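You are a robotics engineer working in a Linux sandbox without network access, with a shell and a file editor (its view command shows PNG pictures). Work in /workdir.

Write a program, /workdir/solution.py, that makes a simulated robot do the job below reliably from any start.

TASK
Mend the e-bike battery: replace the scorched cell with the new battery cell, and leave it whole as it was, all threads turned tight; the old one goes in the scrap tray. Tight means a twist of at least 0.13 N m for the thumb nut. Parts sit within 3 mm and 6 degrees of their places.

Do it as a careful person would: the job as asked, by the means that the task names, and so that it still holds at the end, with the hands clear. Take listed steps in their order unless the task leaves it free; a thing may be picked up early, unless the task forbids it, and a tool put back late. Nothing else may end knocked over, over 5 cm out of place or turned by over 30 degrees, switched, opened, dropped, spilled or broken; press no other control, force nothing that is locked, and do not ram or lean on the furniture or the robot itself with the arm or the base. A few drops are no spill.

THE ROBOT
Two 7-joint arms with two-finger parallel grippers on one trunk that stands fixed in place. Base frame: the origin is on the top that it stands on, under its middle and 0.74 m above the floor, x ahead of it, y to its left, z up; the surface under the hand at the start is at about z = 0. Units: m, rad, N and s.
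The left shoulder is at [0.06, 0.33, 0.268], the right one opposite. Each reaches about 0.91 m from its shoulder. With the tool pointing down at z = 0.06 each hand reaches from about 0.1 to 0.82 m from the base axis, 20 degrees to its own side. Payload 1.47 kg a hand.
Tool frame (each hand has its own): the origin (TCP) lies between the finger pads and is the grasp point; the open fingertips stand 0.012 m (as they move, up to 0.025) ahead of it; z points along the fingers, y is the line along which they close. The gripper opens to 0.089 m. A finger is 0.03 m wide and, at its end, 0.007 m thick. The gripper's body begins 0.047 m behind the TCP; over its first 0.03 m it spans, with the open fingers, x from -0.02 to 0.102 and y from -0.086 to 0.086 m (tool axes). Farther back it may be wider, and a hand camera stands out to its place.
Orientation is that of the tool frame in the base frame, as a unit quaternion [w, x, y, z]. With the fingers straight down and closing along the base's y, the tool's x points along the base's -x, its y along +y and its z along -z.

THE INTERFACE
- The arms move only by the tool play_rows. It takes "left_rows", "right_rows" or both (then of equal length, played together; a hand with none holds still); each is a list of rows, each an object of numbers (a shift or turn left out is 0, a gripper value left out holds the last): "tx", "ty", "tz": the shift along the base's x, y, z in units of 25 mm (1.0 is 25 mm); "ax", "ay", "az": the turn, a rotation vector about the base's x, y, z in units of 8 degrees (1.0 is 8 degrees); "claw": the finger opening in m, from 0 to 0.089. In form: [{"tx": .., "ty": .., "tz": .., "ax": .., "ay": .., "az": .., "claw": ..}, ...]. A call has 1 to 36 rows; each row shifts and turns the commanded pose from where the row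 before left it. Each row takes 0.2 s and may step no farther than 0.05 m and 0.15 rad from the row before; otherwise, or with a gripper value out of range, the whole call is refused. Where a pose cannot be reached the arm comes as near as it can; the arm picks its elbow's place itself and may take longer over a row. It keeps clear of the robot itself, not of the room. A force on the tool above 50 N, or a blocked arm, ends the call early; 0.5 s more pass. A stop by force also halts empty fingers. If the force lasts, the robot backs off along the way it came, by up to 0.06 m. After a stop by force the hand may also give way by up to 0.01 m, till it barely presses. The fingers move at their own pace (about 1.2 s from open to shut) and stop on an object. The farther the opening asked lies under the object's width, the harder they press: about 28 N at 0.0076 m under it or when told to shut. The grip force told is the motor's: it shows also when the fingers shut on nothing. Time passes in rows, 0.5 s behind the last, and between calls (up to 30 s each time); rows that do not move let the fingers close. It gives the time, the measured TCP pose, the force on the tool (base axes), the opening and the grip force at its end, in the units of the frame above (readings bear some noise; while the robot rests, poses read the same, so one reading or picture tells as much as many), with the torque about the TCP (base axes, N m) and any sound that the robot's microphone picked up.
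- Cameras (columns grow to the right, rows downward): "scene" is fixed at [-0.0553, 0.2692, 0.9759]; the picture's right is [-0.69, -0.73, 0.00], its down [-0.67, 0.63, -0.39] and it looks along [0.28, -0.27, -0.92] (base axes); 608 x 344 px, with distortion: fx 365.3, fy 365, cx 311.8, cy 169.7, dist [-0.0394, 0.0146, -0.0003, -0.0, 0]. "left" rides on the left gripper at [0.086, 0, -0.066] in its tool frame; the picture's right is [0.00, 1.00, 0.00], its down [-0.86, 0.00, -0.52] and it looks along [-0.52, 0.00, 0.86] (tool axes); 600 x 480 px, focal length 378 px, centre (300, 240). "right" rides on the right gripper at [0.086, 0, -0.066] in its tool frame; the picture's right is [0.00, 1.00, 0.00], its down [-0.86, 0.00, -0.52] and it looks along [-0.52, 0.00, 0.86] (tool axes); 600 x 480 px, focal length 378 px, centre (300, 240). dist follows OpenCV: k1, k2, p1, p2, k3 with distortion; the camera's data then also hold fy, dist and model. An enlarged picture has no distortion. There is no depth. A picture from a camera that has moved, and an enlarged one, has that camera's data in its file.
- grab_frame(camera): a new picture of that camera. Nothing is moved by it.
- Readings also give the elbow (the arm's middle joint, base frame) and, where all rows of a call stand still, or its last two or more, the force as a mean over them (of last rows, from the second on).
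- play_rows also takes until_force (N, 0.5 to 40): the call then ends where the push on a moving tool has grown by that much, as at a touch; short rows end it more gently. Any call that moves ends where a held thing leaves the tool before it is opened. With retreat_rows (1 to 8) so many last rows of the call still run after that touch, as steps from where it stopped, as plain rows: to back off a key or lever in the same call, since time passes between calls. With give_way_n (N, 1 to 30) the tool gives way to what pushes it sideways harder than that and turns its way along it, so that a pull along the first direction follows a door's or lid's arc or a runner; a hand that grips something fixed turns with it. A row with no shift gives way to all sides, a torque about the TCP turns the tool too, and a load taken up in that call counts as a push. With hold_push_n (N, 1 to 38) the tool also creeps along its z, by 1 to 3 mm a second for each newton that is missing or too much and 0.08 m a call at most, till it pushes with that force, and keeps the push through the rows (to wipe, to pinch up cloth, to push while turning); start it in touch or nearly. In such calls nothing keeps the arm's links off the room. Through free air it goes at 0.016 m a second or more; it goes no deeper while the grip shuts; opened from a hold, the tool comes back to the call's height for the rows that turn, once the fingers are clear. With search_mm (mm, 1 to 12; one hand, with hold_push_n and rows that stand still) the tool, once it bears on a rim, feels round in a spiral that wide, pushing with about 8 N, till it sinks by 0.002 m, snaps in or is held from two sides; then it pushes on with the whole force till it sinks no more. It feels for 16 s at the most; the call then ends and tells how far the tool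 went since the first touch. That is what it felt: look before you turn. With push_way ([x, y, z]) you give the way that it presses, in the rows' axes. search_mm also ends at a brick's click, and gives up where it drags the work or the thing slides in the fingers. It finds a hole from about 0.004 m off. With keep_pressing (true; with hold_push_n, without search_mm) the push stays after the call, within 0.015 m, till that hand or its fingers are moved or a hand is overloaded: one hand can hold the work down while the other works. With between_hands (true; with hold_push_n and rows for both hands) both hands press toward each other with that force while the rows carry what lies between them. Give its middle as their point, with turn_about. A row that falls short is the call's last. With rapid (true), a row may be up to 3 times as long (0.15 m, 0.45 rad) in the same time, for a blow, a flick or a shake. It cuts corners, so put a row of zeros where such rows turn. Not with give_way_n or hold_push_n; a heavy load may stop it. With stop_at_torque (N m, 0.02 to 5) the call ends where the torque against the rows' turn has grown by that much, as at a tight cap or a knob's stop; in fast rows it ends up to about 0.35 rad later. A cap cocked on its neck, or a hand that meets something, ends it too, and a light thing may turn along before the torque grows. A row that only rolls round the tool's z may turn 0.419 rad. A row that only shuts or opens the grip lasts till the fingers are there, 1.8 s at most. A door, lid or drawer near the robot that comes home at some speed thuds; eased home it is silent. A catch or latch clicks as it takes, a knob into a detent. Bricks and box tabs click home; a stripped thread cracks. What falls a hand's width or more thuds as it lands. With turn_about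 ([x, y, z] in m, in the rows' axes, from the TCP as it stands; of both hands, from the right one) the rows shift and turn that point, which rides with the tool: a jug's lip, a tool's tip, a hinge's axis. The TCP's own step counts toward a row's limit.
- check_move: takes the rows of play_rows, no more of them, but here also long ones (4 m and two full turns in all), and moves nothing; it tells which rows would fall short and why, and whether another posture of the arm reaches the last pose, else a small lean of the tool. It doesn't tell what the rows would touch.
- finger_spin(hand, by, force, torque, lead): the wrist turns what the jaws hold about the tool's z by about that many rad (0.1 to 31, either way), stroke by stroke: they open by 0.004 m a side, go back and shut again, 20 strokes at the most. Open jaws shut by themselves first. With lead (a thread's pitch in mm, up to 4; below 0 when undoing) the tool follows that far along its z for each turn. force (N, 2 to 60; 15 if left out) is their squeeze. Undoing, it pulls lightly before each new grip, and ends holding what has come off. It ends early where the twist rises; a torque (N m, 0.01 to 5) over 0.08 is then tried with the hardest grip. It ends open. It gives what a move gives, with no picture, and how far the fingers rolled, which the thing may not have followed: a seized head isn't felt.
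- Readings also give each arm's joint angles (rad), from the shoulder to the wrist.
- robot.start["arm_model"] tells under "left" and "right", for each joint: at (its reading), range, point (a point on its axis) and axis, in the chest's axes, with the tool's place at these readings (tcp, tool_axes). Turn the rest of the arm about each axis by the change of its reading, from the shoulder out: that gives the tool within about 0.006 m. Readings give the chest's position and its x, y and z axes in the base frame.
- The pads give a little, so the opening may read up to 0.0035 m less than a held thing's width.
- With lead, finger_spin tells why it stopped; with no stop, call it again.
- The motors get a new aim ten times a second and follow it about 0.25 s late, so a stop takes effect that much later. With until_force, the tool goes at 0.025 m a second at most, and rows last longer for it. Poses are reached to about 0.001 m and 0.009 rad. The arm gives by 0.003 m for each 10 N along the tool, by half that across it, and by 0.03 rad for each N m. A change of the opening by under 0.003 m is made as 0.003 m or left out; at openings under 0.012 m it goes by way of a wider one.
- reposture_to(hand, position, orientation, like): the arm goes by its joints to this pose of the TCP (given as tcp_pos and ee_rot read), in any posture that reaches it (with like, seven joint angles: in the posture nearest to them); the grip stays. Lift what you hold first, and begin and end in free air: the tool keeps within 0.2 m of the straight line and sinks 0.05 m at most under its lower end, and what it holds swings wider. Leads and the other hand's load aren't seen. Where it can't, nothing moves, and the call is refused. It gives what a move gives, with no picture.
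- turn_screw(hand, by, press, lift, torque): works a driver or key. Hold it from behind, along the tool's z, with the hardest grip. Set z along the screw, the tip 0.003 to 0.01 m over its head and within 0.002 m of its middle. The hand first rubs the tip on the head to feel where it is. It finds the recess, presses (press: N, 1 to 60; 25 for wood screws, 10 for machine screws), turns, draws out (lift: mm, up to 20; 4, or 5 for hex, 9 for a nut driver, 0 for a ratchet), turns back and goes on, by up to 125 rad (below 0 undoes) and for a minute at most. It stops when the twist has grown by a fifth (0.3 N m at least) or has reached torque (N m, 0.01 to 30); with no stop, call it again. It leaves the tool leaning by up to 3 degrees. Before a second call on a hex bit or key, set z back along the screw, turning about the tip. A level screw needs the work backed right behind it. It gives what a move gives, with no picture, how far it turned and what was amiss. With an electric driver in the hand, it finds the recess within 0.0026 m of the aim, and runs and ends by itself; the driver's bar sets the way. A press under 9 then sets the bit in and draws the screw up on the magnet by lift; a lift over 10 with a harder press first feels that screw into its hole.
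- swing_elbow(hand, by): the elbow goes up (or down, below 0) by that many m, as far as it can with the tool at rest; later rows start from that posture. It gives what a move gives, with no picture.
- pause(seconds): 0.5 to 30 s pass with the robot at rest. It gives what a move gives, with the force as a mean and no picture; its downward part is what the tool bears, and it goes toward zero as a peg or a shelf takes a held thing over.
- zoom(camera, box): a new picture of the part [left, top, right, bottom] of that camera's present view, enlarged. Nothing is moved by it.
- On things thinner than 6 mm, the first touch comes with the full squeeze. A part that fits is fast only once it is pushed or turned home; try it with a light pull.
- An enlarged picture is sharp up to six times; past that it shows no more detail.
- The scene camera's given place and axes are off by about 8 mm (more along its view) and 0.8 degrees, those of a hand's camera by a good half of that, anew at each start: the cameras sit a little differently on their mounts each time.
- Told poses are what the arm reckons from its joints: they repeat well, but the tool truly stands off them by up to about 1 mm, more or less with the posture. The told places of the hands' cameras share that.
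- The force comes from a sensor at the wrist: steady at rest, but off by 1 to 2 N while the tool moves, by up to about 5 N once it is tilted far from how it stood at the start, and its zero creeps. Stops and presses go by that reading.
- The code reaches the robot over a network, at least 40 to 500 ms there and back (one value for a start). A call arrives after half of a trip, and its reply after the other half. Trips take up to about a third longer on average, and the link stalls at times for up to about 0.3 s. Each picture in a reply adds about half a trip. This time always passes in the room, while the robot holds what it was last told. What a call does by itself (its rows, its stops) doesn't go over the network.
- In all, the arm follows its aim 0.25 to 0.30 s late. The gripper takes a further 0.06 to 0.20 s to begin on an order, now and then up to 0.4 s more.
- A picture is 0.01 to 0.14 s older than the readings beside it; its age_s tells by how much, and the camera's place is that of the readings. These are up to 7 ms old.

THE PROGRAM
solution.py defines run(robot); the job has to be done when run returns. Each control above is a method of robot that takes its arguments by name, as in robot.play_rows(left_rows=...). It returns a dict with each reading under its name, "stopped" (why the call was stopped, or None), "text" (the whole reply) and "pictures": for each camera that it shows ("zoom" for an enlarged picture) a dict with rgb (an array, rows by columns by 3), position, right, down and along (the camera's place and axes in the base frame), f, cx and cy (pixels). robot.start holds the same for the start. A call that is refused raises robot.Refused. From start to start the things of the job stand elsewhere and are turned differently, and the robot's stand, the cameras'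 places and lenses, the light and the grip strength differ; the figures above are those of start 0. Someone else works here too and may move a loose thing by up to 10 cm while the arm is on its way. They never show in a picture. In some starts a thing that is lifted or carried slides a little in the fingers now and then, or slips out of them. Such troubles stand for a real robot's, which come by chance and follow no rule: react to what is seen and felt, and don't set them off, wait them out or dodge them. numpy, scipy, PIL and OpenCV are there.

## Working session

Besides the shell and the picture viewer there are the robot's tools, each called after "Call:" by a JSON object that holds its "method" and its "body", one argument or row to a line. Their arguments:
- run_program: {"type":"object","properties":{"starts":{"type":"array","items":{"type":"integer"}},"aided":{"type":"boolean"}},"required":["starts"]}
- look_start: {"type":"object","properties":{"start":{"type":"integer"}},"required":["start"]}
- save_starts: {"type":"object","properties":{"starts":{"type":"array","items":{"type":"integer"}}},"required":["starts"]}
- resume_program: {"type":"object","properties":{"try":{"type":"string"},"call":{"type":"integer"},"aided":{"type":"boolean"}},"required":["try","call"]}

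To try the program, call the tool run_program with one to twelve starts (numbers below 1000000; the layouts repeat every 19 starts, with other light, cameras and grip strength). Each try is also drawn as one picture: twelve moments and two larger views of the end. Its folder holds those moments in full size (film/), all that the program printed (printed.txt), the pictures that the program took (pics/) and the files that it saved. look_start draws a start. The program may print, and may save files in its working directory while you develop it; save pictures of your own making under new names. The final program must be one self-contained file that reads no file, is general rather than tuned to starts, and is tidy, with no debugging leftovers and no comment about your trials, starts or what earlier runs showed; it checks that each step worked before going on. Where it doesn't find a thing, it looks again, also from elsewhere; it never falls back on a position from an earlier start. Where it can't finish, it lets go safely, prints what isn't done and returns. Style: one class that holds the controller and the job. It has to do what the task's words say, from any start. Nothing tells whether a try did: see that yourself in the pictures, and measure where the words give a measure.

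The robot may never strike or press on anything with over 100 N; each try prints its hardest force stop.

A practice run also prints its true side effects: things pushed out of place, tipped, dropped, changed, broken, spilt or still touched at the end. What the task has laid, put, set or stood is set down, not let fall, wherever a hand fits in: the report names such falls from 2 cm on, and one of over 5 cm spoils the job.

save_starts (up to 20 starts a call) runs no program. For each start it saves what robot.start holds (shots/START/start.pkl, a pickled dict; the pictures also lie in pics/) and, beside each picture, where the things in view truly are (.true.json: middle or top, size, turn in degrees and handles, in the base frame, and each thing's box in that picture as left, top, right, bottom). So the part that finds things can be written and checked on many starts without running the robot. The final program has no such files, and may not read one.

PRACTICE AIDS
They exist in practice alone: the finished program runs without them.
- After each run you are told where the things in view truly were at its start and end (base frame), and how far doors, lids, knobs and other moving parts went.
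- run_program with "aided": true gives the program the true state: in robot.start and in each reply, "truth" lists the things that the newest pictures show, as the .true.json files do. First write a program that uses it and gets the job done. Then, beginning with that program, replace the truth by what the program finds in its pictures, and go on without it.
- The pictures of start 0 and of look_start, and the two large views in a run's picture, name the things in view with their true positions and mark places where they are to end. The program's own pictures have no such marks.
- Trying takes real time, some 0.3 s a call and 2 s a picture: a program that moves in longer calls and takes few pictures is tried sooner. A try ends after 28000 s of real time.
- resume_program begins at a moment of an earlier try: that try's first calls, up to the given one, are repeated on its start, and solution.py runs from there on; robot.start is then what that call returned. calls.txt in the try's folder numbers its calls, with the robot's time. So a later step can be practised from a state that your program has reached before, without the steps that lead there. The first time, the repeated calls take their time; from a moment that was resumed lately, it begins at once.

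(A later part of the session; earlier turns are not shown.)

```bash
cd /workdir; cat src/d_plan.py
```

```text
    # ---- Finding things ----

    def on_battery(self, place, margin=0.0):
        along, across = (place[:2] - self.battery[:2]) @ axes(self.battery)[:2, :2]
        return abs(along) < 0.16 + margin and abs(across) < 0.028 + margin

    def in_tray(self, place):
        tray = self.places.get('tray')
        return tray is not None and (np.abs((place - tray)[:3] @ axes(tray))[:2] < [0.05, 0.038]).all()

    def seated(self, name):
        """Whether a part is in its own place on the battery, or nearly."""
        if name not in self.seats:
            return name != 'new cell'
        place, seat = self.places[name], self.seats[name]
        return apart(place, seat) < 0.008 and abs(place[2] - seat[2]) < 0.02 and abs(place[4]) < 10

    def rests(self, name, near, anywhere):
        """The ways in which a thing may lie around a place, each with a test of where that can be, and whether aloft."""
        (length, width, height), lying = THINGS[name]['size'], abs(near[4]) > 45
        twins = [place for other, place in self.places.items() if other != name and THINGS[other] is THINGS[name]]
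        tops = self.tops([name, *(other for other in THINGS if THINGS[other]['round'])])
        tops[tops == THINGS['tray']['size'][2]] = TRAY_FLOOR

        def lies_at(level, place):
            under = tops[self.footprint(name, place, -0.003)]
            borne = (under == level).any() and (length > 0.2 or (under <= level).mean() > 0.8)
            return borne and (level or not self.on_battery(place)) and all(apart(place, twin) > 0.012 for twin in twins)

        if name in SEATS and name not in self.seats:
            yield pose((*near[:2], SEATS[name][1]), near[3]), lambda place: self.battery is None or self.on_battery(place), False
            return
        if name in SEATS and (anywhere or self.on_battery(near)):
            seat = self.on_axis(*SEATS[name])
            yield shifted(seat, yaw=180 * round((near[3] - seat[3]) / 180)), lambda place: apart(place, seat) < 0.02 + length / 4, False
        if name in self.places and name not in self.lost and near[2] > (width if lying else height) / 2 + 0.003:
            yield pose(near, near[3], near[4] * lying), lambda place: apart(place, near) < 0.02 + length / 2, True
        for level in np.unique(tops) if anywhere else [0]:
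            yield pose((*near[:2], level + height / 2), near[3]), functools.partial(lies_at, level), level > 0
            if 'cell' in name:
                yield pose((*near[:2], level + width / 2), near[3], -90), functools.partial(lies_at, level), level > 0

    def settled(self, name, place):
        """The pose in which a long thing comes to rest on what stands under it."""
        body, tops = block(THINGS[name]['size'], 0.008), self.tops([name])
        leaning = (pose(place, place[3], tilt) for tilt in sorted(range(-40, 41), key=abs))
        return min((raised(at, self.floor(at, body, tops) - at[2]) for at in leaning), key=lambda at: at[2])

    def in_sight(self, name, place, views):
        """Whether nothing that is known to stand on the table hides a place from all of the views."""
        ground = self.ground((name, 'old cell'), 0)
        rays = (np.linspace(raised(place, THINGS[name]['size'][2] / 2)[:3], view['origin'], 80) for view in views)
        return any((ground[map_cells(ray[:, :2])] < np.maximum(ray[:, 2], 0.035)).all() for ray in rays)

    def spot(self, name, views, near, radius):
        """The likeliest pose of a thing within a radius of a place, and how well the views bear it out."""
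        boxy, best = not THINGS[name]['round'], (None, 0)

        def fit(start, aloft):
            if boxy and aloft:
                start = self.settled(name, self.fit(name, views, start, aloft=True)[0])
            at, share = self.fit(name, views, start, with_ends=boxy)
            return at, share - 0.08 * aloft

        for rest, possible, aloft in self.rests(name, near, anywhere=radius > 0.2 and name in self.seats):
            fits = [fit(start, aloft) for start in (*self.candidates(name, views, rest, radius), rest)
                    if possible(start) and (name not in self.places or self.in_sight(name, start, views))]
            for at, _ in fits[:3] if boxy and len(views) < 3 else ():
                along = [shifted(at, by * THINGS[name]['size'][0] * axes(at)[:, 0]) for by in np.arange(-20, 21) / 60]
                fits.append(fit(self.likeliest(name, views, along), aloft))
            best = max([best, *fits], key=lambda found: found[1])
            if best[1] > 0.85:
                return best
        if boxy and name in self.fallen and best[1]:
            at, share = self.fit(name, views, best[0], aloft=True, with_ends=True)
            if share > best[1] + 0.15:
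                return at, share - 0.15
        return best

    def lookout(self, x, y, tilt):
        return pose((x, y, SAFE_HEIGHT), bearing([x, y] - self.posts[self.hand]) - 180, tilt)

    def sightings(self, name):
        """Search for a thing: from where the hand is, then from the lookouts of both hands."""
        near, views, first = self.places.get(name, pose((0.3, 0.05, 0))), [], self.hand
        if 'cell' in name and name in self.seats and self.on_battery(near):
            yield self.cell_in_seat(name)
        if name in self.places:
            yield self.spot(name, [self.look()], near, 0.3 if name in self.lost else 0.14)
        for hand in sorted(LENS_PLACE, key=lambda hand: hand != first):
            self.work_with(hand)
            for lookout in sorted(LOOKOUTS[hand] + MORE_LOOKOUTS[hand], key=lambda spot: apart(near, spot)):
                if self.approach([[self.lookout(*lookout)]]):
                    views.append(self.look())
                    yield self.spot(name, views[-2:], near, 0.3 if name in self.places and len(views) < 4 else 0.8)

    def find(self, name):
        """Update a thing's place from the first sighting that is sure or as expected, or else from the best one."""
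        hand, place, best = self.hand, None, 0.4
        expected = None if name in self.lost else self.places.get(name)
        for at, share in self.sightings(name):
            if share > best:
                place, best = at, share
                if best > 0.58 or expected is not None and apart(at, expected) < 0.008:
                    break
        self.work_with(hand)
        self.places[name] = self.must(place, f'the {name} is nowhere to be seen')
        self.heights[self.footprint(name, place, 0.03) & (self.heights == WALL)] = 0

    def survey(self):
        """Look the table over with both hands, map it and find the battery, the tray and the new cell."""
        shots = [self.snapshot(hand, self.robot.start['pictures'][hand]) for hand in LENS_PLACE]
        self.work_with('right')
        for hand in ('left', 'right'):
            self.work_with(hand)
            self.move(THINGS['cover']['opening'])
            for lookout in LOOKOUTS[hand]:
                self.move(self.lookout(*lookout), step=0.045, slack=0.1)
                shots.append(self.grab())
            self.calibrate([shot for shot in shots if shot['hand'] == hand])
        views = [self.develop(shot) for shot in shots]
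        table = np.zeros(MAP_SHAPE, np.uint8)
        cv2.fillConvexPoly(table, cv2.convexHull(cv2.findNonZero((self.heights == 0).astype(np.uint8))), 1)
        self.heights[(table == 0) & ((self.grid[..., 0] > 0.56) | (np.abs(self.grid[..., 1]) > 0.57))] = WALL
        for post in ([0, 0], *self.posts.values()):
            around = np.linalg.norm(self.grid - post, axis=2) < 0.13
            self.heights[around] = np.minimum(self.heights[around], 0.03)
        for name in ('cover', 'tray', 'new cell'):
            place, share = self.spot(name, views, pose((0.3, 0.05, 0), -90), 0.8)
            if share > 0.3:
                self.places[name] = place
            else:
                self.find(name)
            self.heights[self.footprint(name, self.places[name], 0.02)] = 0
            if name == 'cover':
                self.set_battery(self.places[name])

    def set_battery(self, middle):
        self.battery = pose((*middle[:2], 0), middle[3])
        self.places.update({name: self.on_axis(*seat) for name, seat in FIXTURES.items()})

    def on_axis(self, along, height):
        return pose(placed(np.array([along, 0, height]), self.battery), self.battery[3])

    def inspect_row(self):
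        """Look at the open row from the side. Gives the view and how much of a colour each cell shows at a height."""
        self.work_with('right')
        views = [self.on_axis(0, 0.19) + pose(side * out * axes(self.battery)[:, 1], -90 * side)
                 for out in (0.05, 0.01) for side in (1, -1)]
        self.must(self.approach([view] for view in views), 'the cells cannot be looked at')
        view = self.look()
        side = np.sign((view['origin'] - self.battery[:3]) @ axes(self.battery)[:, 1])

        def share(colour, low, high):
            patch = box([(-0.003, 0.003), (side * 0.0102, side * 0.0102), (low, high)], 0.001)
            points = placed(patch + CELL_SITES[:, None, None] * [1, 0, 0], self.battery)
            return self.sample(self.mask(view, colour), self.project(view, points)).mean(axis=1)

        return view, share

    def cell_in_seat(self, name):
        """A sighting of a cell at the scorched one's site; its red end tells how deep it sits."""
        seat = pose((*self.seats[name][:2], CELL_HEIGHT), self.battery[3])
        view, share = self.inspect_row()
        sunk = self.sunk(view, seat)
        if sunk is None or share(THINGS[name]['colour'], 0.04, 0.054)[self.site] < 0.4:
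            return None, 0
        return raised(seat, -sunk), 1

    # ---- Keeping clear ----

    def footprint(self, name, place, margin=0.0):
        corners = placed(block(np.add(THINGS[name]['size'], 2 * margin)), place)
        cells = ((corners[:, :2] - MAP_CORNER) / MAP_STEP).round().astype(np.int32)[:, ::-1]
        return cv2.fillConvexPoly(np.zeros(MAP_SHAPE, np.uint8), cv2.convexHull(np.ascontiguousarray(cells)), 1) > 0

    def tops(self, ignore=()):
        """How high the known things reach, as a map."""
        tops = [placed(block(THINGS[name]['size']), place)[:, 2].max().round(4) * self.footprint(name, place)
                for name, place in self.places.items() if name not in ignore]
        return np.max([np.zeros(MAP_SHAPE), *tops], axis=0)

    def ground(self, ignore=(), margin=2):
        """How high whatever stands on the table reaches, with a margin of some map cells all round."""
        heights = np.maximum(self.heights, self.tops(ignore))
        for post in self.posts.values():
            heights = np.maximum(heights, 0.065 * (np.linalg.norm(self.grid - post, axis=2) < 0.07))
        for post in ([0, 0], *self.posts.values()):
            heights[np.linalg.norm(self.grid - post, axis=2) < POST + 0.01 * margin] = CLUTTER_TOP
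        return ndimage.maximum_filter(heights, 2 * margin + 1)

    def parts_on_battery(self):
        return tuple(name for name, place in self.places.items() if self.on_battery(place))

    def hull(self, width):
        """Points of the hand and of what it holds, in the tool frame."""
        points = [filled(sum(hand_boxes(width), []))]
        if self.held:
            thing = THINGS[self.held['name']]
            load = block(np.add(thing['size'], 0 if thing['round'] else [0.01, 0.01, 0]), 0.012)
            points.append((placed(load, self.load_pose()) - self.aim[:3]) @ tool_axes(self.aim))
        return np.concatenate(points)

    @staticmethod
    def floor(tool, hull, ground):
        """How low the TCP can go at a pose."""
        points = hull @ tool_axes(tool).T
        return (ground[map_cells(points[:, :2] + tool[:2])] - points[:, 2]).max()

    def within_reach(self, tool, spare=0.0):
        """A rough test of whether the wrist is neither too near to the shoulder nor too far, nor fully wound."""
        wrist = backed(tool, WRIST)[:3] - [*self.posts[self.hand], SHOULDER]
        return (np.hypot(*wrist[:2]) > 0.2 + spare and np.linalg.norm(wrist) < 0.73 - spare
                and abs(wrap(tool[3] - self.radial_yaw(tool))) < 178 - 600 * spare)

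    def clear(self, path, hull, ground):
        """Whether the hand stays in the arm's reach and above the ground along a path."""
        tools = path[:1] + [tool for leg in zip(path, path[1:]) for tool in self.between(*leg, 0.015, 8)]
        return all(self.within_reach(tool) and self.floor(tool, hull, ground) < tool[2] + 0.001 for tool in reversed(tools))

    def travel_costs(self, hull, ground, tilt):
        """For each yaw and each node of a coarse map, the cost of getting there by a short, low way within reach.

        A load is kept from the foot of tall things, where the hand could not pick it up if it fell.
        """
        nodes, rim = self.grid[::NODE, ::NODE], 70
        nook = ramp(ndimage.distance_transform_edt(ground < 0.12)[::NODE, ::NODE] * MAP_STEP, 0.11, 0.04) * bool(self.held)
        padded, tolls = np.pad(ground, rim, 'edge'), []
        for yaw in YAWS:
            tool = pose((0, 0, 0), yaw, tilt)
            points = hull @ tool_axes(tool).T
            points = points[np.argsort(points[:, 2])]
            cells, lowest = np.unique((points[:, :2] / MAP_STEP / 2).round().astype(int) * 2 + rim, axis=0, return_index=True)
            floor = np.zeros(nodes.shape[:2], np.float32)
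            for (i, j), z in zip(cells, points[lowest, 2]):
                np.maximum(floor, padded[i:i + MAP_SHAPE[0]:NODE, j:j + MAP_SHAPE[1]:NODE] - z, out=floor)
            climb = (np.maximum(floor + points[0, 2] - (0 if self.held else 0.1), 0) / 0.05) ** 2
            wrists = nodes + backed(tool, WRIST)[:2]
            x, y = np.moveaxis(wrists - self.posts[self.hand], -1, 0)
            cramped = np.min([np.linalg.norm(wrists - post, axis=2) for post in self.posts.values()], axis=0) < 0.23
            stretch = np.hypot(np.hypot(x, y), floor + 0.03 + backed(tool, WRIST)[2] - SHOULDER)
            tolls.append(1 + climb + 0.3 * ndimage.maximum_filter(climb, 3) + 4 * nook + 30 * cramped
                         + 30 * (stretch > 0.7) + 300 * (np.abs(yaw - bearing((x, y)) + 180) > 170))
        tolls, costs = np.array(tolls, np.float32), np.full(np.shape(tolls), np.inf, np.float32)
        costs[node_at(self.aim)] = 0
        for _ in range(100):
            costs = np.minimum(costs, ndimage.minimum_filter(costs, 3) + tolls)
        return costs

    def cheapest_way(self, goal, costs):
        """The smoothed chain of poses that leads from the hand to a goal at the least cost."""
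        chain, home = [np.array(node_at(goal))], node_at(self.aim)
        while 0 < costs[tuple(chain[-1])] < np.inf:
            around = (chain[-1] + box([(-1, 1)] * 3).astype(int)).clip(0, np.subtract(costs.shape, 1))
            chain.append(around[np.argmin(costs[tuple(around.T)] + 0.01 * np.linalg.norm(around - home, axis=1))])
        chain = ndimage.uniform_filter1d(np.array(chain[::-1], float), 3, axis=0, mode='nearest')
        tilts = np.linspace(self.aim[4], goal[4], len(chain))
        return [self.aim, *(pose((*(MAP_CORNER + NODE * MAP_STEP * node[1:]), 0), np.interp(node[0], range(len(YAWS)), YAWS), tilt)
                            for node, tilt in zip(chain[1:-1], tilts[1:])), goal]

    def headroom(self):
        """The gap to keep under the hand and its load; a tall load may slide down in the fingers."""
        return 0.032 if self.held and THINGS[self.held['name']]['size'][2] > 0.05 else 0.015

    def lifted(self, corners, hull, ground):
        """Poses a row apart through the corners of a way. A load rises late and sinks early, so it is carried low.

        Where the way begins or ends close beside something tall, it passes that without a margin.
        """
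        start, goal, legs = corners[0], corners[-1], np.diff(corners, axis=0)
        rows = np.maximum(np.linalg.norm(legs[:, :2], axis=1) / self.pace(), np.linalg.norm(legs[:, 3:], axis=1) / TURN)
        marks = np.r_[0, np.cumsum(rows + 1e-6)]
        samples = np.linspace(0, marks[-1], 2 * int(np.ceil(marks[-1])) + 1)
        tools = np.stack([np.interp(samples, marks, values) for values in np.transpose(corners)], 1)
        roomy, tight = (np.array([self.floor(tool, hull, heights) for tool in tools])
                        for heights in (ground, ndimage.minimum_filter(ground, 7)))
        beside = (roomy > tight + 0.1) & (roomy > 0.16)
        beside = np.logical_and.accumulate(beside) | np.logical_and.accumulate(beside[::-1])[::-1]
        low = np.array([self.floor(tool, hull, np.where(ground < 0.12, ground, 0)) for tool in tools])
        needs = ndimage.maximum_filter1d(np.where(beside, np.maximum(tight, low), roomy) + self.headroom(), 5)
        if not self.held:
            needs = np.maximum(needs, np.linspace(start[2], goal[2], len(needs))).clip(TRAVEL_HEIGHT * (apart(start, goal) > 0.02))
        needs[[0, -1]] = np.maximum(needs[[0, -1]], [start[2], goal[2]])
        tools[:, 2] = np.minimum(np.maximum.accumulate(needs), np.maximum.accumulate(needs[::-1])[::-1])
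        if self.held:
            tools[:, 2] = np.minimum(tools[:, 2], ndimage.grey_closing(needs, 11, mode='nearest'))
        return [*tools[::2], goal]

    def routes(self, goal, hull, ground, costs):
        """Ways from the hand's pose to a goal. The straight one comes first, unless it climbs or a load could roll off."""
        straight = self.lifted([self.aim, goal], hull, ground)
        rolls = self.held and THINGS[self.held['name']]['round'] and apart(self.aim, goal) > 0.06
        plain = not rolls and max(tool[2] for tool in straight) < max(straight[0][2], straight[-2][2]) + 0.03
        if plain:
            yield straight
        yield self.lifted(self.cheapest_way(goal, costs((self.aim[4] + goal[4]) // 10 * 5)), hull, ground)
        if not plain:
            yield straight

    def reachable(self, path):
        """The robot's own word on a path: True, False, or None if its last pose is beyond the arm altogether."""
        rows = next(rows for rows in (self.rows(path, 0.05 * k, 20 * k) for k in range(1, 20)) if len(rows) <= 36)
        text = self.call('check_move', **{self.hand + '_rows': rows})['text']
        return None if 'no clear posture' in text else 'fall short' not in text

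    def clear_works(self, works, ignore, opening):
        """Those of the works, lists of poses, along which the hand touches nothing; the tightest come last.

        The things named in ignore are no obstacle to the fingers, which are taken to be at the given opening.
        """
        hull, body, tight = self.hull(opening), filled(hand_boxes(0)[1]), []
        grounds = [(self.ground(ignore, margin), self.ground((), margin)) for margin in (0, 1)]

        def fits(work, some, whole):
            return self.clear(work, hull, some) and self.clear(work, body, whole) and self.clear(work[:1], hull, whole)

        for work in works:
            work = [shifted(tool, yaw=self.unwound(work[0])[3] - work[0][3]) for tool in work]
            if fits(work, *grounds[1]):
                yield work
            else:
                tight.append(work)
        yield from (work for work in tight if fits(work, *grounds[0]))

    def approach(self, works, ignore=(), opening=None):
        """Go to the start of the first work that is clear and in reach, and give that work.

        On the way, the hand keeps above any place that the tray or the new cell may have been moved to.
        """
        if any(apart(self.aim, post) < 0.2 for post in self.posts.values()):
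            self.make_room()
        hull, ground = self.hull(self.sensed('grip_width')), self.ground()
        wary = np.max([ground] + [THINGS[name]['size'][2] * self.footprint(name, place, 0.1) for name, place
                                  in self.places.items() if name in ('tray', 'new cell') and name not in ignore], axis=0)
        costs = functools.lru_cache(lambda tilt: self.travel_costs(hull, wary, tilt))
        for work in self.clear_works(works, ignore, opening or self.sensed('grip_width')):
            for way in self.routes(work[0], hull, wary, costs):
                path = way[:-2:len(way) // 16 + 1] + way[-2:] + work[1:]
                verdict = self.reachable(path)
                if verdict is not None and self.ease_elbow(path):
                    verdict = self.reachable(path)
                if verdict:
                    self.move(way[0], None, *way[1:-1], None, way[-1])
                    return work
                if verdict is None:
                    break
        return None

    def make_room(self):
        """If the arm is hemmed in and cannot rise, shift it sideways to where it can."""
        hull, ground = self.hull(self.sensed('grip_width')), self.ground((), 0)
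        for step in sorted(box([(-0.06, 0.06), (-0.06, 0.06), (0, 0)], 0.03), key=np.linalg.norm):
            aside = shifted(self.aim, step)
            if (not step.any() or self.clear([self.aim, aside], hull, ground)) and self.reachable([aside, raised(aside, 0.05)]):
                self.move(aside, slack=0.1)
                return

    def free_places(self, name, tilt=0.0):
        """Places on the table to set a thing down at, best first: roomy, away from loose things and not far off."""
        thing, ground = THINGS[name], self.ground()
        length, width, height = np.ptp(placed(block(thing['size']), pose((0, 0, 0), 0, tilt)), axis=0)
        if 'nut' in name and 'bar' not in self.seats:
            for lane in itertools.islice(self.free_places('bar'), 1):
                ground = np.maximum(ground, 0.01 * self.footprint('bar', lane, 0.02))
        loose = np.any([self.footprint(*entry) for entry in self.places.items() if not self.on_battery(entry[1])], axis=0)
        for end in {'new cell', 'tray'} & set(self.places):
            loose[map_cells(np.linspace(self.places[end][:2], self.battery[:2], 50))] = True
        room, leeway, sky = (ndimage.distance_transform_edt(free) * MAP_STEP for free in (ground == 0, ~loose, ground < 0.12))
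        merit = ramp(room - width / 2, 0, 0.06) + 0.6 * ramp(leeway, 0, 0.15) + 0.5 * ramp(sky, 0.03, 0.16)
        merit[room < width / 2 + 0.015] = -np.inf
        spots = self.grid[::2, ::2].reshape(-1, 2)
        spots = spots[(np.abs(np.linalg.norm(spots - self.posts['right'], axis=1) - 0.45) < 0.16) & (spots[:, 0] > 0.1)
                      & (np.linalg.norm(spots - self.posts['left'], axis=1) > 0.23)]
        yaws = self.battery[3] + np.arange(-180, 180, 15)
        spines = np.linspace(-0.5, 0.5, 15)[:, None] * (length - width) * [[axes(pose((0, 0, 0), yaw))[:2, 0]] for yaw in yaws]
        wrists = spots[:, None] - self.posts[self.hand] + [
            backed(self.tool_for(pose((0, 0, 0), yaw, tilt)), WRIST)[:2] for yaw in yaws]
        wound = np.abs(wrap(yaws - self.held['twist'] - bearing(np.moveaxis(wrists, -1, 0)) + 180))
        askew = wound if thing['round'] else np.abs(yaws - self.battery[3])
        hull, laden = filled(sum(hand_boxes(thing['opening']), [])), self.hull(self.held['opening'])
        way = np.linalg.norm(spots - self.aim[:2], axis=1)
        if thing['round']:
            costs = self.travel_costs(laden, ground, self.aim[4]).min(axis=0)[tuple(np.array(map_cells(spots)) // NODE)]
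            way = np.minimum(costs - costs.min(), 60) * NODE * MAP_STEP
        worth = (merit[map_cells(spots[:, None, None] + spines)].min(axis=2) - 9 * ramp(wound, 110, 170) - askew / 400
                 - 4 * ramp(np.abs(np.linalg.norm(wrists, axis=2) - 0.45), 0.17, 0.24)
                 - 0.75 * (way + np.linalg.norm(spots - self.battery[:2], axis=1))[:, None])
        tried = [self.load_pose()] if tilt else []

        def can_be_taken(grip):
            work = [self.unwound(backed(grip, 0.08)), self.unwound(grip)]
            return (all(self.within_reach(tool, 0.03) for tool in work) and self.clear(work, hull, ground)
                    and (not tilt or self.reachable(work)))

        for index in np.argsort(-worth, axis=None)[:(worth > -5).sum()]:
            place = pose((*spots[index // len(yaws)], height / 2), yaws[index % len(yaws)], tilt)
            grips = self.lying_grips(place, *LYING_GRIPS[0][:2]) if tilt else [[raised(place, thing['rise'] + thing['behind'])]]
            if (all(apart(place, other) > 0.04 or abs(wrap(place[3] - other[3])) > 40 for other in tried)
                    and (name != self.held['name'] or self.clear([raised(self.tool_for(place), 0.01)], laden, ground))
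                    and any(can_be_taken(grip) for grip, in grips)):
                tried.append(place)
                yield place
```

```bash
cd /workdir; cat src/e_handle.py
```

```text
    # ---- Handling ----

    @staticmethod
    def must(outcome, trouble):
        if outcome is None or outcome is False:
            raise RuntimeError(trouble)
        return outcome

    def upright_grips(self, name, tilts=(0,), asides=(0,), higher=0.0):
        """Grips on a thing that stands; aside draws the pads off its middle, to keep them from what is behind it.

        A loose round thing is gripped twice, crosswise, where there is room; that centres it.
        """
        thing, place = THINGS[name], self.places[name]
        any_side = 'nut' in name or 'cell' in name and not self.seated(name)
        yaws = self.radial_yaw(place) + np.array(sorted(range(-165, 180, 15), key=abs)) if any_side else (
            place[3] + np.array([0, 180]))
        for aside, tilt in itertools.product(asides, tilts):
            for twist, yaw in itertools.product((90, -90, 0) if any_side and not tilt and not aside else (0,), yaws):
                facing = pose(place, yaw, place[4] * np.cos(np.radians(yaw - place[3])))
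                point = pose(placed(np.array([aside if tilt > 0 else -aside, 0, thing['rise'] + higher]), facing), yaw, tilt)
                grip = backed(point, thing['behind']) if thing['rise'] else raised(
                    point, finger_depth(0, tilt) - finger_depth(0, 0) + thing['behind'])
                yield [shifted(grip, yaw=-twist / 2), shifted(grip, yaw=twist / 2)] if twist else [grip]

    @staticmethod
    def lying_grips(place, ways, points):
        """Grips on a lying cell at points in its own frame, with the fingers just clear of the table."""
        place = pose(place, place[3] + 180 * (place[4] > 0), -90)
        for (turn, tilt), point in itertools.product(ways, points):
            height = place[2] - 0.0055 + finger_depth(CELL['size'][2 if turn % 180 else 1], tilt)
            yield [pose((*placed(np.array(point), place)[:2], height), place[3] + turn, tilt)]

    def grip_works(self, name, choices):
        """Ways to take a thing: a viewpoint, a nearer one, the grips, the lift and the way out."""
        for grips in choices:
            first, last = grips[0], grips[-1]
            if any(apart(first, old) < 0.01 and abs(wrap(first[3] - old[3])) + abs(first[4] - old[4]) < 20 for old in self.spent):
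                continue
            leaning = last[4] and not self.seated(name)
            lift = raised(last, 0.008 if leaning else 0.022)
            out = backed(lift, 0.05 if leaning else 0.01 * (THINGS[name]['size'][2] > 0.05))
            if THINGS[name]['round']:
                yield [backed(first, 0.08), backed(first, 0.04), *grips, lift, out]
                continue
            for up, ahead in ((0.11, 0.11), (0.16, 0.05), (0.2, 0)):
                yield [shifted(raised(first, up), ahead * axes(first)[:, 0]), raised(first, 0.11), *grips, lift, out]

    def same_place(self, name, place):
        known, thing = self.places[name], THINGS[name]
        turned = abs(wrap(place[3] - known[3])) > 2.5 and (not thing['round'] or abs(known[4]) > 45)
        return not turned and (np.abs((place - known)[:3] @ axes(known)) < np.multiply(thing['size'], 0.04) + 0.005).all()

    def sight(self, name, grips):
        """Come up to a thing for one of the grips, looking twice on the way. Gives the work, aimed anew."""
        steady = False
        for _ in range(5):
            before = self.places[name]
            ignore = self.parts_on_battery() if self.seated(name) else (name, 'tray')[:1 + self.in_tray(before)]
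            work = self.approach(self.grip_works(name, grips()), ignore)
            if work is None or 'cell' in name and self.seated(name):
                return work
            viewpoint = self.aim
            if not steady:
                self.find(name)
            change = self.places[name] - before
            self.must(bool(abs(change[4]) < 45), f'the {name} does not lie as it did')
            change[3:] *= [bool(before[4]) or not THINGS[name]['round'], 0]
            work = [tool + change for tool in work]
            moved, left = not self.same_place(name, before), apart(self.aim, viewpoint) > 0.01
            steady = left and not moved
            if moved or left or not self.reachable(work[1:]):
                continue
            self.move(work[1])
            place, share = self.fit(name, [self.look()], self.places[name])
            if share > 0.4 and self.same_place(name, place):
                return work
        raise RuntimeError(f'the {name} does not stay in sight')

    def squeeze(self, name):
        """Shut the fingers on a thing, and give way to it if it is fixed. Tells whether it is a nut on its rim."""
        widths = THINGS[name]['size'][1:] if abs(self.places[name][4]) > 45 or 'nut' in name else THINGS[name]['size'][1]
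        self.move(0.0)
        self.must(bool(np.abs(self.sensed('grip_width') - widths).min() < 0.004), f'the fingers missed the {name}')
        if self.seated(name):
            across = self.aim_axes[:, 1]
            self.move(shifted(self.aim, across * ((self.grab()['tcp'] - self.aim[:3]) @ across)))
        return 'nut' in name and self.sensed('grip_width') < 0.017

    def hold(self, name, opening, on_rim=False):
        """Note how the thing that the fingers are shut on sits in the hand. A twist means a grip by its ends."""
        place = self.places.pop(name)
        turn = wrap(place[3] - self.aim[3])
        twist = 90 * np.sign(turn) if abs(place[4]) > 45 and abs(abs(turn) - 90) < 45 else 0
        flipped = abs(turn) > 90 and not twist
        self.held = dict(name=name, offset=(place[:3] - self.aim[:3]) @ self.aim_axes * [1, 0, 1], twist=twist,
                         tilt=self.aim[4] - (-place[4] if flipped else place[4]), opening=opening,
                         width=float(self.sensed('grip_width')), on_rim=on_rim)
        if flipped and name in self.seats and not THINGS[name]['round']:
            self.seats[name] = shifted(self.seats[name], yaw=180)

    def measure_load(self):
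        """Look how the held thing sits in the hand; it may have slid."""
        name, view, place = self.held['name'], self.look(), self.load_pose()
        if name == 'cover':
            sag = self.sag(view, place) - 0.002
            self.must(bool(abs(sag) < 0.006), 'the cover has slid in the fingers')
            place = raised(place, -max(sag - 0.0015, 0))
        elif name == 'bar':
            place, share = self.fit(name, [view], place, in_hand=True)
            self.must(bool(share > 0.5), f'the {name} sits askew in the hand')
        elif name == 'new cell':
            place = raised(place, -max((self.sunk(view, place) or 0) - 0.001, 0))
        elif 'nut' in name:
            drop = self.must(self.bore_drop(view, place), f'the {name} sits askew in the hand')
            place = raised(place, -drop * (drop > 0.0015))
        self.held.update(offset=(place[:3] - self.aim[:3]) @ self.aim_axes * [1, 0, 1], tilt=self.aim[4] - place[4])

    def pick(self, name, grips, opening):
        """Take a thing and lift it a little. Tells whether the working hand found a way to it."""
        self.get_set(opening)
        work = self.sight(name, grips)
        if work is None:
            return False
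        _, _, first, *second, lift, out = work
        seated = self.seated(name)
        self.spent += [first] * (not seated)
        self.move(backed(first, 0.036))
        self.must(self.move(first, step=0.005, until_force=4), f'the fingers met something on the way to the {name}')
        on_rim = self.squeeze(name)
        for grip in second:
            self.move(opening, grip, turn=20)
            if self.squeeze(name):
                self.move(opening, first, turn=20)
                self.squeeze(name)
                on_rim, lift, out = True, pose(lift, first[3]), pose(out, first[3])
            self.places[name][:2] = self.aim[:2]
        self.hold(name, opening, on_rim)
        if name not in self.seats:
            with contextlib.suppress(RuntimeError):
                self.measure_load()
            self.seats[name] = self.load_pose()
        grip = self.aim
        if not self.move(raised(grip, lift[2] - first[2]), step=0.005, slack=1, until_force=38) or self.lag() > 0.012:
            self.move(grip)
            self.let_go()
            raise RuntimeError(f'the {name} is stuck')
        self.move(self.aim + out - lift, step=0.02)
        self.spent = []
        return True

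    def fetch(self, name, tilt=0.0):
        """Take a thing with whichever hand and grip get at it, the plainest first."""
        thing = THINGS[name]
        if abs(self.places[name][4]) > 45:
            styles = [(lambda style=style: self.lying_grips(self.places[name], *style), opening)
                      for *style, opening in LYING_GRIPS]
        else:
            most, asides = (15, (0,)) if self.seated(name) else (thing['lean'], thing['asides'])
            tilts = dict.fromkeys(lean for lean in (tilt, 0, -15, 15, 30, -30, 45, -45) if abs(lean) <= most)
            grips = functools.partial(self.upright_grips, name, tilts, asides)
            higher = 0.01 * ('cell' in name and not self.seated(name))
            styles = [(grips, thing['opening']), (functools.partial(grips, higher), thing['size'][1] + 0.01)]
        for hand, style in itertools.product(('right', 'left'), styles):
            self.work_with(hand)
            if self.pick(name, *style):
                return
        self.spent = []
        raise RuntimeError(f'there is no way to the {name}')

    def let_go(self):
        """Open the fingers where they are and draw back."""
        name, opening = self.held['name'], self.held['opening']
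        self.places[name], self.held = self.load_pose(), None
        self.places[name][4] = 90 * round(self.places[name][4] / 90) * ('cell' in name)
        self.move(opening)
        self.move(withdrawn(self.aim, 0.08 if THINGS[name]['round'] else 0.11), slack=0.05)

    def hover(self, places, ignore=()):
        """Carry the held thing over the first of the places that the hand gets to. Gives the work, if there is one."""
        goals = (self.tool_for(place) for place in places)
        height = self.headroom() + (0.025 if ignore else 0.005)
        return self.approach(([raised(goal, height), goal, withdrawn(goal, 0.08), goal] for goal in goals),
                             ignore, self.held['opening'])

    def put(self, places, ignore=()):
        """Set the held thing down at the first of the places that the hand gets to. Tells whether there was one."""
        work = self.hover(places, ignore)
        if work is None:
            return False
        if self.touch_down(work[1]) > 0.003:
            self.held['offset'] += self.aim_axes[2] * -np.clip(self.touch_down(work[1], 8), 0, 0.012)
        self.let_go()
        return True

    def put_aside(self):
        """Set the held thing down on the table: upright, or a cell that was taken lying once more on its side."""
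        name, lean = self.held['name'], self.held['tilt']
        tilts = [0] if -50 < lean < 95 and not self.held['twist'] else []
        if abs(lean) > 25 and 'cell' in name:
            tilts.append(-90 * np.sign(lean))
        self.must(any(self.put(itertools.islice(self.free_places(name, tilt), 80)) for tilt in tilts),
                  f'there is no room for the {name}')
        self.find(name)

    def seat(self, works, slack):
        """Lower the held part into its seat, feeling round for it if it stands higher than slack.

        Gives the work that was used, or None if the hand found no way to the seat.
        """
        name = self.held['name']
        work = self.approach(works, self.parts_on_battery(), self.held['opening'])
        if work is None:
            return None
        self.measure_load()
        goal = self.tool_for(pose(self.seats[name], work[0][3]))
        self.move(pose((*goal[:2], self.aim[2]), *goal[3:]))
        if self.touch_down(goal) > slack and self.touch_down(goal, 6) > slack:
            self.feel_for_hole()
            if self.aim[2] - goal[2] > slack or apart(self.aim, goal) > 0.006:
                self.move(pose((*self.aim[:2], work[0][2]), *self.aim[3:]), step=0.01)
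                self.fallen.add(name)
                raise RuntimeError(f'the {name} does not go into its seat')
        return work

    def press_home(self):
        """Push the held cover down till it snaps in."""
        self.move(raised(self.aim, -0.03), step=0.003, slack=1, until_force=33)
        self.follow()
        self.must('snap' in self.reading['text'] or bool(self.load_pose()[2] < self.seats['cover'][2] + 0.0013),
                  'the cover does not snap in')

    def over_seat(self, yaw=None):
        """The poses of the hand with the held part just clear of the battery, and in its seat."""
        name = self.held['name']
        seat = self.seats[name] if yaw is None else pose(self.seats[name], yaw)
        goal = self.tool_for(seat)
        bottom = (0.078 if 'cell' in name else 0.099) + self.headroom()
        return [raised(goal, bottom - seat[2] + THINGS[name]['size'][2] / 2), goal]

    # ---- The thumb nuts ----

    def stroke_works(self, name, place):
        """Ways to turn a nut: down to it at one end of a range of yaws, round to the other end, and up again.

        The range that it was undone in comes first, as the robot has checked that one with open fingers.
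        """
        ranges = [self.radial_yaw(place) + off + np.array([span, -span]) / 2
                  for span in (180, 120, 90, 60) for off in sorted(range(-135, 136, 15), key=abs)]
        for yaws in (self.strokes.get(name, ranges[0]), *ranges):
            high, low = (pose(raised(place, NUT['behind']), yaw) for yaw in yaws)
            yield [raised(high, 0.03), high, low, raised(low, 0.03)]

    def stroke(self, start, end, **guard):
        """Take a new grip on a nut at one pose and turn it to another. Tells whether the turn ran to its end."""
        self.aim[2] += (self.sensed('tcp_pos')[2] - self.aim[2]) / 3
        self.move(0.028, pose(start, self.aim[3]), start, None, 0.0, *([] if guard else [end]), turn=23)
        self.must(bool(self.sensed('grip_width') > 0.017), 'the fingers missed the nut')
        return not guard or self.move(end, **guard)

    def unscrew(self, name):
        """Turn a nut off its stud and end holding it."""
        self.work_with('right')
        self.get_set(NUT['opening'] + 0.006)
        _, high, low, _ = self.must(self.approach(self.stroke_works(name, self.places[name]), self.parts_on_battery()),
                                    f'there is no way to the {name}')
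        self.strokes[name] = high[3], low[3]
        self.look()
        self.move(NUT['opening'], pose((*self.places[name][:2], self.aim[2]), high[3]))
        self.must(self.move(pose((*self.aim[:2], high[2]), high[3]), step=0.005, until_force=4),
                  f'the fingers met something on the way to the {name}')
        self.squeeze(name)
        self.move(0.03, pose(self.aim, max(high[3] - 90, low[3])), turn=23)
        self.squeeze(name)
        loosened, self.seats[name] = name in self.seats, pose((*self.aim[:2], SEATS[name][1]))
        span, grip = high[3] - low[3], pose((*self.aim[:2], high[2]), low[3])
        rise = THREAD_PITCH * span / 360
        for count in range(int(2 * THREAD_LENGTH / rise)):
            self.stroke(raised(grip, count * rise), shifted(grip, (0, 0, (count + 1) * rise), span))
            if (loosened or count * rise > 0.85 * THREAD_LENGTH) and self.comes_off():
                self.places[name] = raised(self.aim, -NUT['behind'])
                self.hold(name, NUT['opening'])
                self.move(raised(self.aim, 0.02), step=0.005)
                return
        raise RuntimeError(f'the {name} does not come off')

    def comes_off(self):
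        """Pull lightly at the gripped nut and tell whether it follows."""
        start, height, force = self.aim.copy(), self.sensed('tcp_pos')[2], self.sensed('force')[2]
        self.move(raised(start, 0.004), None, None, slack=0.01)
        if self.sensed('tcp_pos')[2] - height > 0.0025 and self.sensed('force')[2] - force > -2.5:
            return True
        self.move(start)
        return False

    def tip_over(self, name):
        """Set the held nut down with the hand leaning back, so that it falls over."""
        lean = TIPPED - self.held['tilt']
        height = finger_depth(0, TIPPED) + 0.002 - self.tool_for(pose((0, 0, 0), 0, lean))[2]
        places = (pose((*place[:2], height), place[3] + off, lean)
                  for place in itertools.islice(self.free_places(name), 200) for off in (0, 15, -15))
        self.must(self.put(places), f'there is no room to turn the {name} over')
        self.places[name][2] = NUT['size'][2] / 2
        self.find(name)

    def turn_over(self, name):
        """Take the held nut anew with the hand leaning forward and tip it onto its rim, then onto its other face."""
        self.put_aside()
        self.must(self.pick(name, lambda: self.upright_grips(name, (-33, -25)), NUT['opening']),
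                  f'there is no room to turn the {name} over')
        self.tip_over(name)
        yaw = self.aim[3]
        if self.pick(name, lambda: [[pose(raised(self.places[name], NUT['behind']), yaw)]], NUT['opening']):
            self.tip_over(name)

    def screw_on(self, name):
        """Set the held nut on its stud, run it down and turn it tight. Tells whether it was done.

        A nut that is upside down finds no thread and drops over the stud; it is lifted off and turned over.
        """
        if self.held['on_rim'] or self.bore_drop(self.look(), self.load_pose()) is None:
            self.tip_over(name)
            return False
        work = self.seat(self.stroke_works(name, self.seats[name]), THREAD_LENGTH + 0.0025)
        if work is None:
            return False
        height = self.load_pose()[2] + NUT['behind'] - 0.0008
        if self.load_pose()[2] < self.seats[name][2] + 0.002:
            self.move(raised(self.aim, 0.025), step=0.005)
            self.turn_over(name)
            return False
        self.places[name], self.held = self.seats[name], None
        self.run_down(name, *work[1:3], height)
        return True

    def run_down(self, name, high, low, height):
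        span, seated = high[3] - low[3], high[2]
        fall, torques = THREAD_PITCH * span / 360, [0.24, 0.24, 0.21, 0.18]
        for _ in range(int(2 * THREAD_LENGTH / fall)):
            start, end = raised(high, height - seated), raised(low, max(height - fall - seated, 0))
            height = end[2]
            if self.stroke(start, end, turn=23, stop_at_torque=0.1):
                continue
            if not self.stroke(pose(end, high[3]), pose(end, high[3] - 60), turn=1.7, stop_at_torque=torques[0]):
                self.move(NUT['opening'], high, raised(high, 0.03), turn=15)
                return
            torques = torques[1:] or torques
        raise RuntimeError(f'the {name} does not get tight')
```

```bash
cd /workdir; cat src/f_job.py src/y_flip.py src/z_dev.py
```

```text
    # ---- The job ----

    def take_off(self, name):
        """Take the cover, a nut or the bar off the battery and set it down on the table."""
        if name not in self.places:
            self.places[name] = self.on_axis(*SEATS[name])
        if self.seated(name) or self.on_battery(self.places[name], 0.03) or self.in_tray(self.places[name]):
            if 'nut' in name and self.seated(name):
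                self.unscrew(name)
            else:
                self.fetch(name)
            self.put_aside()

    def open_cover(self):
        self.take_off('cover')
        self.set_battery(self.seats['cover'])
        self.places.update({name: self.on_axis(*SEATS[name]) for name in ('bar', 'first nut', 'second nut')})

    def grip_suits(self):
        """Whether the held thing can go to its place as it is gripped."""
        name, tool = self.held['name'], self.tool_for(np.zeros(5))
        lean, aside = {'cover': (5, 0.01), 'bar': (30, 0.1), 'old cell': (180, 0.1), 'new cell': (20, 0.004)}.get(name, (5, 0.002))
        return abs(tool[4]) < lean and np.hypot(*tool[:2]) < aside and not self.held['twist']

    def bring(self, name, deliver, tilt=0.0):
        """Take a thing and deliver it. Till the grip suits that, set it down on the table and take it anew."""
        for _ in range(4):
            self.fetch(name, tilt)
            if self.grip_suits() and deliver():
                return
            if self.held:
                self.put_aside()
        raise RuntimeError(f'the {name} cannot be brought to its place')

    def find_old_cell(self):
        first, second = self.seats['first nut'], self.seats['second nut']
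        self.set_battery(pose((first + second) / 2, bearing(first - second)))
        share = self.inspect_row()[1]
        green, brown = share('green', 0.036, 0.054), share('brown', 0.036, 0.054)
        self.site = np.argmax(brown - green)
        self.must(bool(green[self.site] < 0.4), 'no cell looks scorched')
        self.must(bool(share('red', 0.066, 0.073)[self.site] > 0.4), 'the new cell would have to go in upside down')
        self.places['old cell'] = self.on_axis(CELL_SITES[self.site], CELL_HEIGHT)

    def scrap_old_cell(self):
        self.find_tray()
        fell, self.fallen = 'old cell' in self.fallen, self.fallen - {'old cell'}
        if fell or not self.in_tray(self.places['old cell']):
            spare = apart(self.places['tray'], self.posts['right']) + 0.02 - 0.235
            tilt = 0 if spare > 0 else np.degrees(np.arcsin(max(spare / WRIST, -0.5))) - 3
            self.bring('old cell', self.set_in_tray, tilt)
            self.find_tray()
            self.find('old cell')
            self.must(bool(self.in_tray(self.places['old cell'])), 'the old cell is not in the tray')

    def find_tray(self):
        self.work_with('right')
        self.move(WIDE)
        tray = self.places['tray']
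        away = (tray[:2] - self.posts['right']) / apart(tray, self.posts['right'])
        self.approach([pose((*(tray[:2] + out * away), up), self.radial_yaw(tray) + off)]
                      for up, out, off in itertools.product((0.2, 0.3), (0, 0.04, 0.08, 0.12), (0, 45, -45)))
        self.find('tray')

    def set_in_tray(self):
        """Carry the held cell over the tray, see that the tray is still there, and set the cell down in it."""
        if self.hover(self.tray_places(), ('tray',)) is None:
            return False
        place, share = self.spot('tray', [self.look()], self.places['tray'], 0.14)
        if share > 0.58 and apart(place, self.places['tray']) > 0.012:
            self.places['tray'] = place
        return self.put(self.tray_places(), ('tray',))

    def tray_places(self):
        """Places in the tray for the held cell: upright, or lying if that is how it was taken."""
        tray, lean, (width, _, length) = self.places['tray'], self.held['tilt'], CELL['size']
        if abs(lean) > 58:
            return [pose((*tray[:2], TRAY_FLOOR + width / 2), tray[3] + flip, -90 * np.sign(lean)) for flip in (0, 180)]
        away = (tray[:2] - self.posts['right']) / apart(tray, self.posts['right'])
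        return [pose((*(tray[:2] + out * away), TRAY_FLOOR + length / 2), self.radial_yaw(tray) + off)
                for out in (0, 0.012, 0.022) for off in sorted(range(-180, 180, 30), key=abs)]

    def fit_new_cell(self):
        name = 'new cell'
        self.seats[name] = self.seats['old cell']
        if not self.seated(name) or self.places[name][2] > CELL_HEIGHT + 0.007:
            self.bring(name, lambda: self.seat((self.over_seat(self.battery[3] + flip) for flip in (0, 180)), 0.008))
            self.let_go()
        self.find(name)
        self.must(bool(self.seated(name) and self.places[name][2] < CELL_HEIGHT + 0.007),
                  'the new cell is not in its seat')

    def put_on(self, name):
        if 'nut' in name:
            if self.seated(name):
                self.take_off(name)
            self.bring(name, lambda: self.screw_on(name))
            return
        self.bring(name, lambda: self.seat([self.over_seat()], 0.0045 if name == 'cover' else 0.003))
        if name == 'cover':
            self.press_home()
        self.let_go()

    def recover(self):
        """After a setback: set down what is held, or open the fingers and draw back. Look for what was lost."""
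        if self.held:
            self.put_aside()
        else:
            self.move(min(max(0.04, float(self.sensed('grip_width')) + 0.01), WIDE), slack=0.1)
            self.move(backed(self.aim, np.clip(0.16 - self.aim[2], 0, 0.08)), slack=0.1)
        while self.lost:
            self.find(self.lost[-1])
            self.lost.pop()

    def give_up(self):
        """Let go safely: at a free place or, failing that, on whatever is under the hand."""
        if self.held and self.attempt(self.put_aside, 1) and self.held:
            self.move(raised(self.aim, -self.aim[2]), step=0.005, slack=1, until_force=5)
            self.let_go()
        self.stand_ready()

    def attempt(self, step, tries=8):
        """Do a step, recovering from setbacks. Gives the last trouble if it does not work."""
        last = None
        for _ in range(tries):
            try:
                if last:
                    self.recover()
                step()
                return None
            except RuntimeError as trouble:
                last = trouble
        return last

    def run(self):
        steps = [('look the table over', self.survey), ('take the cover off', self.open_cover),
                 *((f'take the {name} off', lambda name=name: self.take_off(name))
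                   for name in ('first nut', 'second nut', 'bar')),
                 ('find the scorched cell', self.find_old_cell),
                 ('put the scorched cell in the scrap tray', self.scrap_old_cell),
                 ('fit the new cell', self.fit_new_cell),
                 *((f'put the {name} back on', lambda name=name: self.put_on(name))
                   for name in ('bar', 'second nut', 'first nut', 'cover'))]
        for done, (title, step) in enumerate(steps):
            trouble = self.attempt(step)
            if trouble:
                self.attempt(self.give_up, 2)
                print(f'Stopped because {trouble}. Not done:', '; '.join(title for title, _ in steps[done:]))
                return
        self.attempt(self.stand_ready, 2)
        print('The battery is mended.')


def run(robot):
    BatteryMender(robot).run()


_screw_on = Dev.screw_on


def flipping(self, name):
    done = self.__dict__.setdefault('flipped', set())
    if name not in done:
        done.add(name); self.say('FORCED FLIP'); self.turn_over(name); return False
    return _screw_on(self, name)


Dev.screw_on = flipping


# ======== development only ========
import pickle, sys, time, traceback
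np.set_printoptions(precision=4, suppress=True, linewidth=220)


INJECT = 0.0
LIMIT = 1000


class Recorder:
    def __init__(self, robot, out):
        self._r, self._o, self.start, self.Refused = robot, out, robot.start, robot.Refused
        pickle.dump(robot.start, out); out.flush()

    def __getattr__(self, name):
        def f(**a):
            try:
                r = getattr(self._r, name)(**a)
            except self._r.Refused as e:
                pickle.dump((name, a, str(e)), self._o); self._o.flush(); raise
            pickle.dump((name, a, dict(r)), self._o); self._o.flush()
            return r
        return f


def short(v):
    if isinstance(v, np.ndarray): return np.array2string(v, precision=4, suppress_small=True, separator=' ', max_line_width=999).replace('  ', ' ')
    if isinstance(v, dict) and 'rgb' in v: return '<view %s>' % v.get('n')
    if isinstance(v, list) and len(v) > 2 and isinstance(v[0], dict): return '<%d views>' % len(v)
    if isinstance(v, (list, tuple)): return '[' + ', '.join(short(x) for x in v[:6]) + (', ..]' if len(v) > 6 else ']')
    if isinstance(v, (float, np.floating)): return '%.4g' % v
    if callable(v) or hasattr(v, '__next__'): return '~'
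    return str(v)[:200]


class Dev(BatteryMender):
    depth, calls, pics, truth = 0, 0, 0, {}

    def __init__(self, robot, log='log.txt'):
        self.log = open(log, 'w'); self.t0 = time.time(); self.drops = 0
        self.dice = np.random.default_rng(int(robot.start['pictures']['scene']['rgb'].sum()) if 'scene' in robot.start.get('pictures', {}) else 0)
        super().__init__(robot)

    def say(self, *a):
        print('%4d %6.1f ' % (self.calls, self.reading['time_s']) + ' ' * self.depth + ' '.join(map(str, a)), file=self.log, flush=True)

    def call(self, control, **a):
        self.calls += 1
        if self.calls > LIMIT: raise MemoryError('too many calls')
        r = super().call(control, **a)
        if control == 'check_move':
            if 'every row' not in r['text']: self.say('check:', r['text'][:230].replace('\n', ' '))
        elif control != 'grab_frame':
            h = self.hand; extra = [l for l in r['text'].split('\n') if l and not l.startswith(('left_', 'right_', 'chest', 'head', 'time_s', 'stops so', 'right joints', 'left joints'))]
            self.say(control[:4], len(a.get(h + '_rows', ())), {k: v for k, v in a.items() if k not in (h + '_rows', 'hand', 'orientation')} or '', 'aim', short(self.aim), 'at', r[h + '_tcp_pos'], 'w', r[h + '_grip_width'], 'g', r[h + '_grip_force'], 'F', r[h + '_force'], 'J', str(np.round(r[h + '_joint angles'], 1).tolist()).replace(' ', ''), '!! ' + ' | '.join(extra)[:260] if extra else '')
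        elif r.get('truth'):
            for t in r['truth']:
                if 'centre' in t and self.truth.get(t['name']) != (t['centre'], t.get('yaw'), t.get('tilt')):
                    self.truth[t['name']] = (t['centre'], t.get('yaw'), t.get('tilt'))
                    if not self.held: self.say('TRUTH', t['name'], *self.truth[t['name']])
        return r

    step, skip = -1, 0

    def dump(self):
        keys = 'heights places seats strokes lost fallen spent battery site lens_error table_tone hand aim aim_axes held calls step'.split()
        with open('states.pkl' if self.log.name == 'log.txt' else '/dev/null', 'ab') as f: pickle.dump({k: getattr(self, k) for k in keys}, f)

    def attempt(self, step, *a):
        if a: return super().attempt(step, *a)
        self.step += 1
        if self.step < self.skip: return None
        self.dump(); past = []

        def once():
            try: step()
            except RuntimeError as e:
                past.append(str(e))
                if len(past) > 2 and len(set(past[-3:])) == 1 and 'slipped' not in past[-1]: raise TimeoutError(past[-1])
                raise
        try: return super().attempt(once)
        except TimeoutError as e: return e

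    def move(self, *path, **k):
        if INJECT and self.held and not k and len(path) > 4 and self.dice.random() < INJECT and self.drops < 4:
            self.drops += 1
            rows = self.rows(path, self.pace(), TURN); n = int(self.dice.integers(0, len(rows) - 2))
            self.say('INJECT', self.held['name'], n, 'of', len(rows))
            rows = rows[:n + 2]; rows[n] = dict(rows[n], claw=min(self.held['width'] + 0.01, WIDE))
            for first in range(0, len(rows), 36): self.call('play_rows', **{self.hand + '_rows': rows[first:first + 36]})
            self.call('play_rows', **{self.hand + '_rows': [{'claw': 0.0}]}); self.follow(); self.check_load()
            raise RuntimeError('injected, but still held')
        return super().move(*path, **k)

    def grab(self):
        v = super().grab(); v['n'] = self.calls; return v


def traced(name, brief=False):
    def f(self, *a, **k):
        if name in ('recover', 'seat', 'put_aside'): self.dump()
        if not brief: self.say('>', name, *map(short, a), *('%s=%s' % (x, short(y)) for x, y in k.items()))
        self.depth += 1; t = time.process_time()
        try:
            r = getattr(BatteryMender, name)(self, *a, **k)
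        except RuntimeError as e:
            self.depth -= 1; self.say('<', name, 'RAISED', e); raise
        self.depth -= 1
        if brief or r is not None: self.say('<', name, *(map(short, a) if brief else ()), '=', short(r), '(%.1fs)' % (time.process_time() - t) if time.process_time() - t > 0.5 else '')
        return r
    setattr(Dev, name, f)


for _n in 'survey find pick put seat unscrew screw_on take_off put_on scrap_old_cell fit_new_cell work_with recover let_go approach inspect_row measure_load fetch find_old_cell cell_in_seat put_aside tip_over turn_over give_up'.split():
    if hasattr(BatteryMender, _n): traced(_n)
for _n in 'fit spot touch_down comes_off sunk sag'.split():
    traced(_n, True)


def run(robot):
    m = Dev(Recorder(robot, open('rec.pkl', 'wb')))
    try:
        m.run()
    except Exception:
        traceback.print_exc(file=m.log); print('CRASH', traceback.format_exc()[-100:])
    m.say('END real %.0f s' % (time.time() - m.t0), 'lens', short(m.lens_error['right'])); m.log.flush()
```

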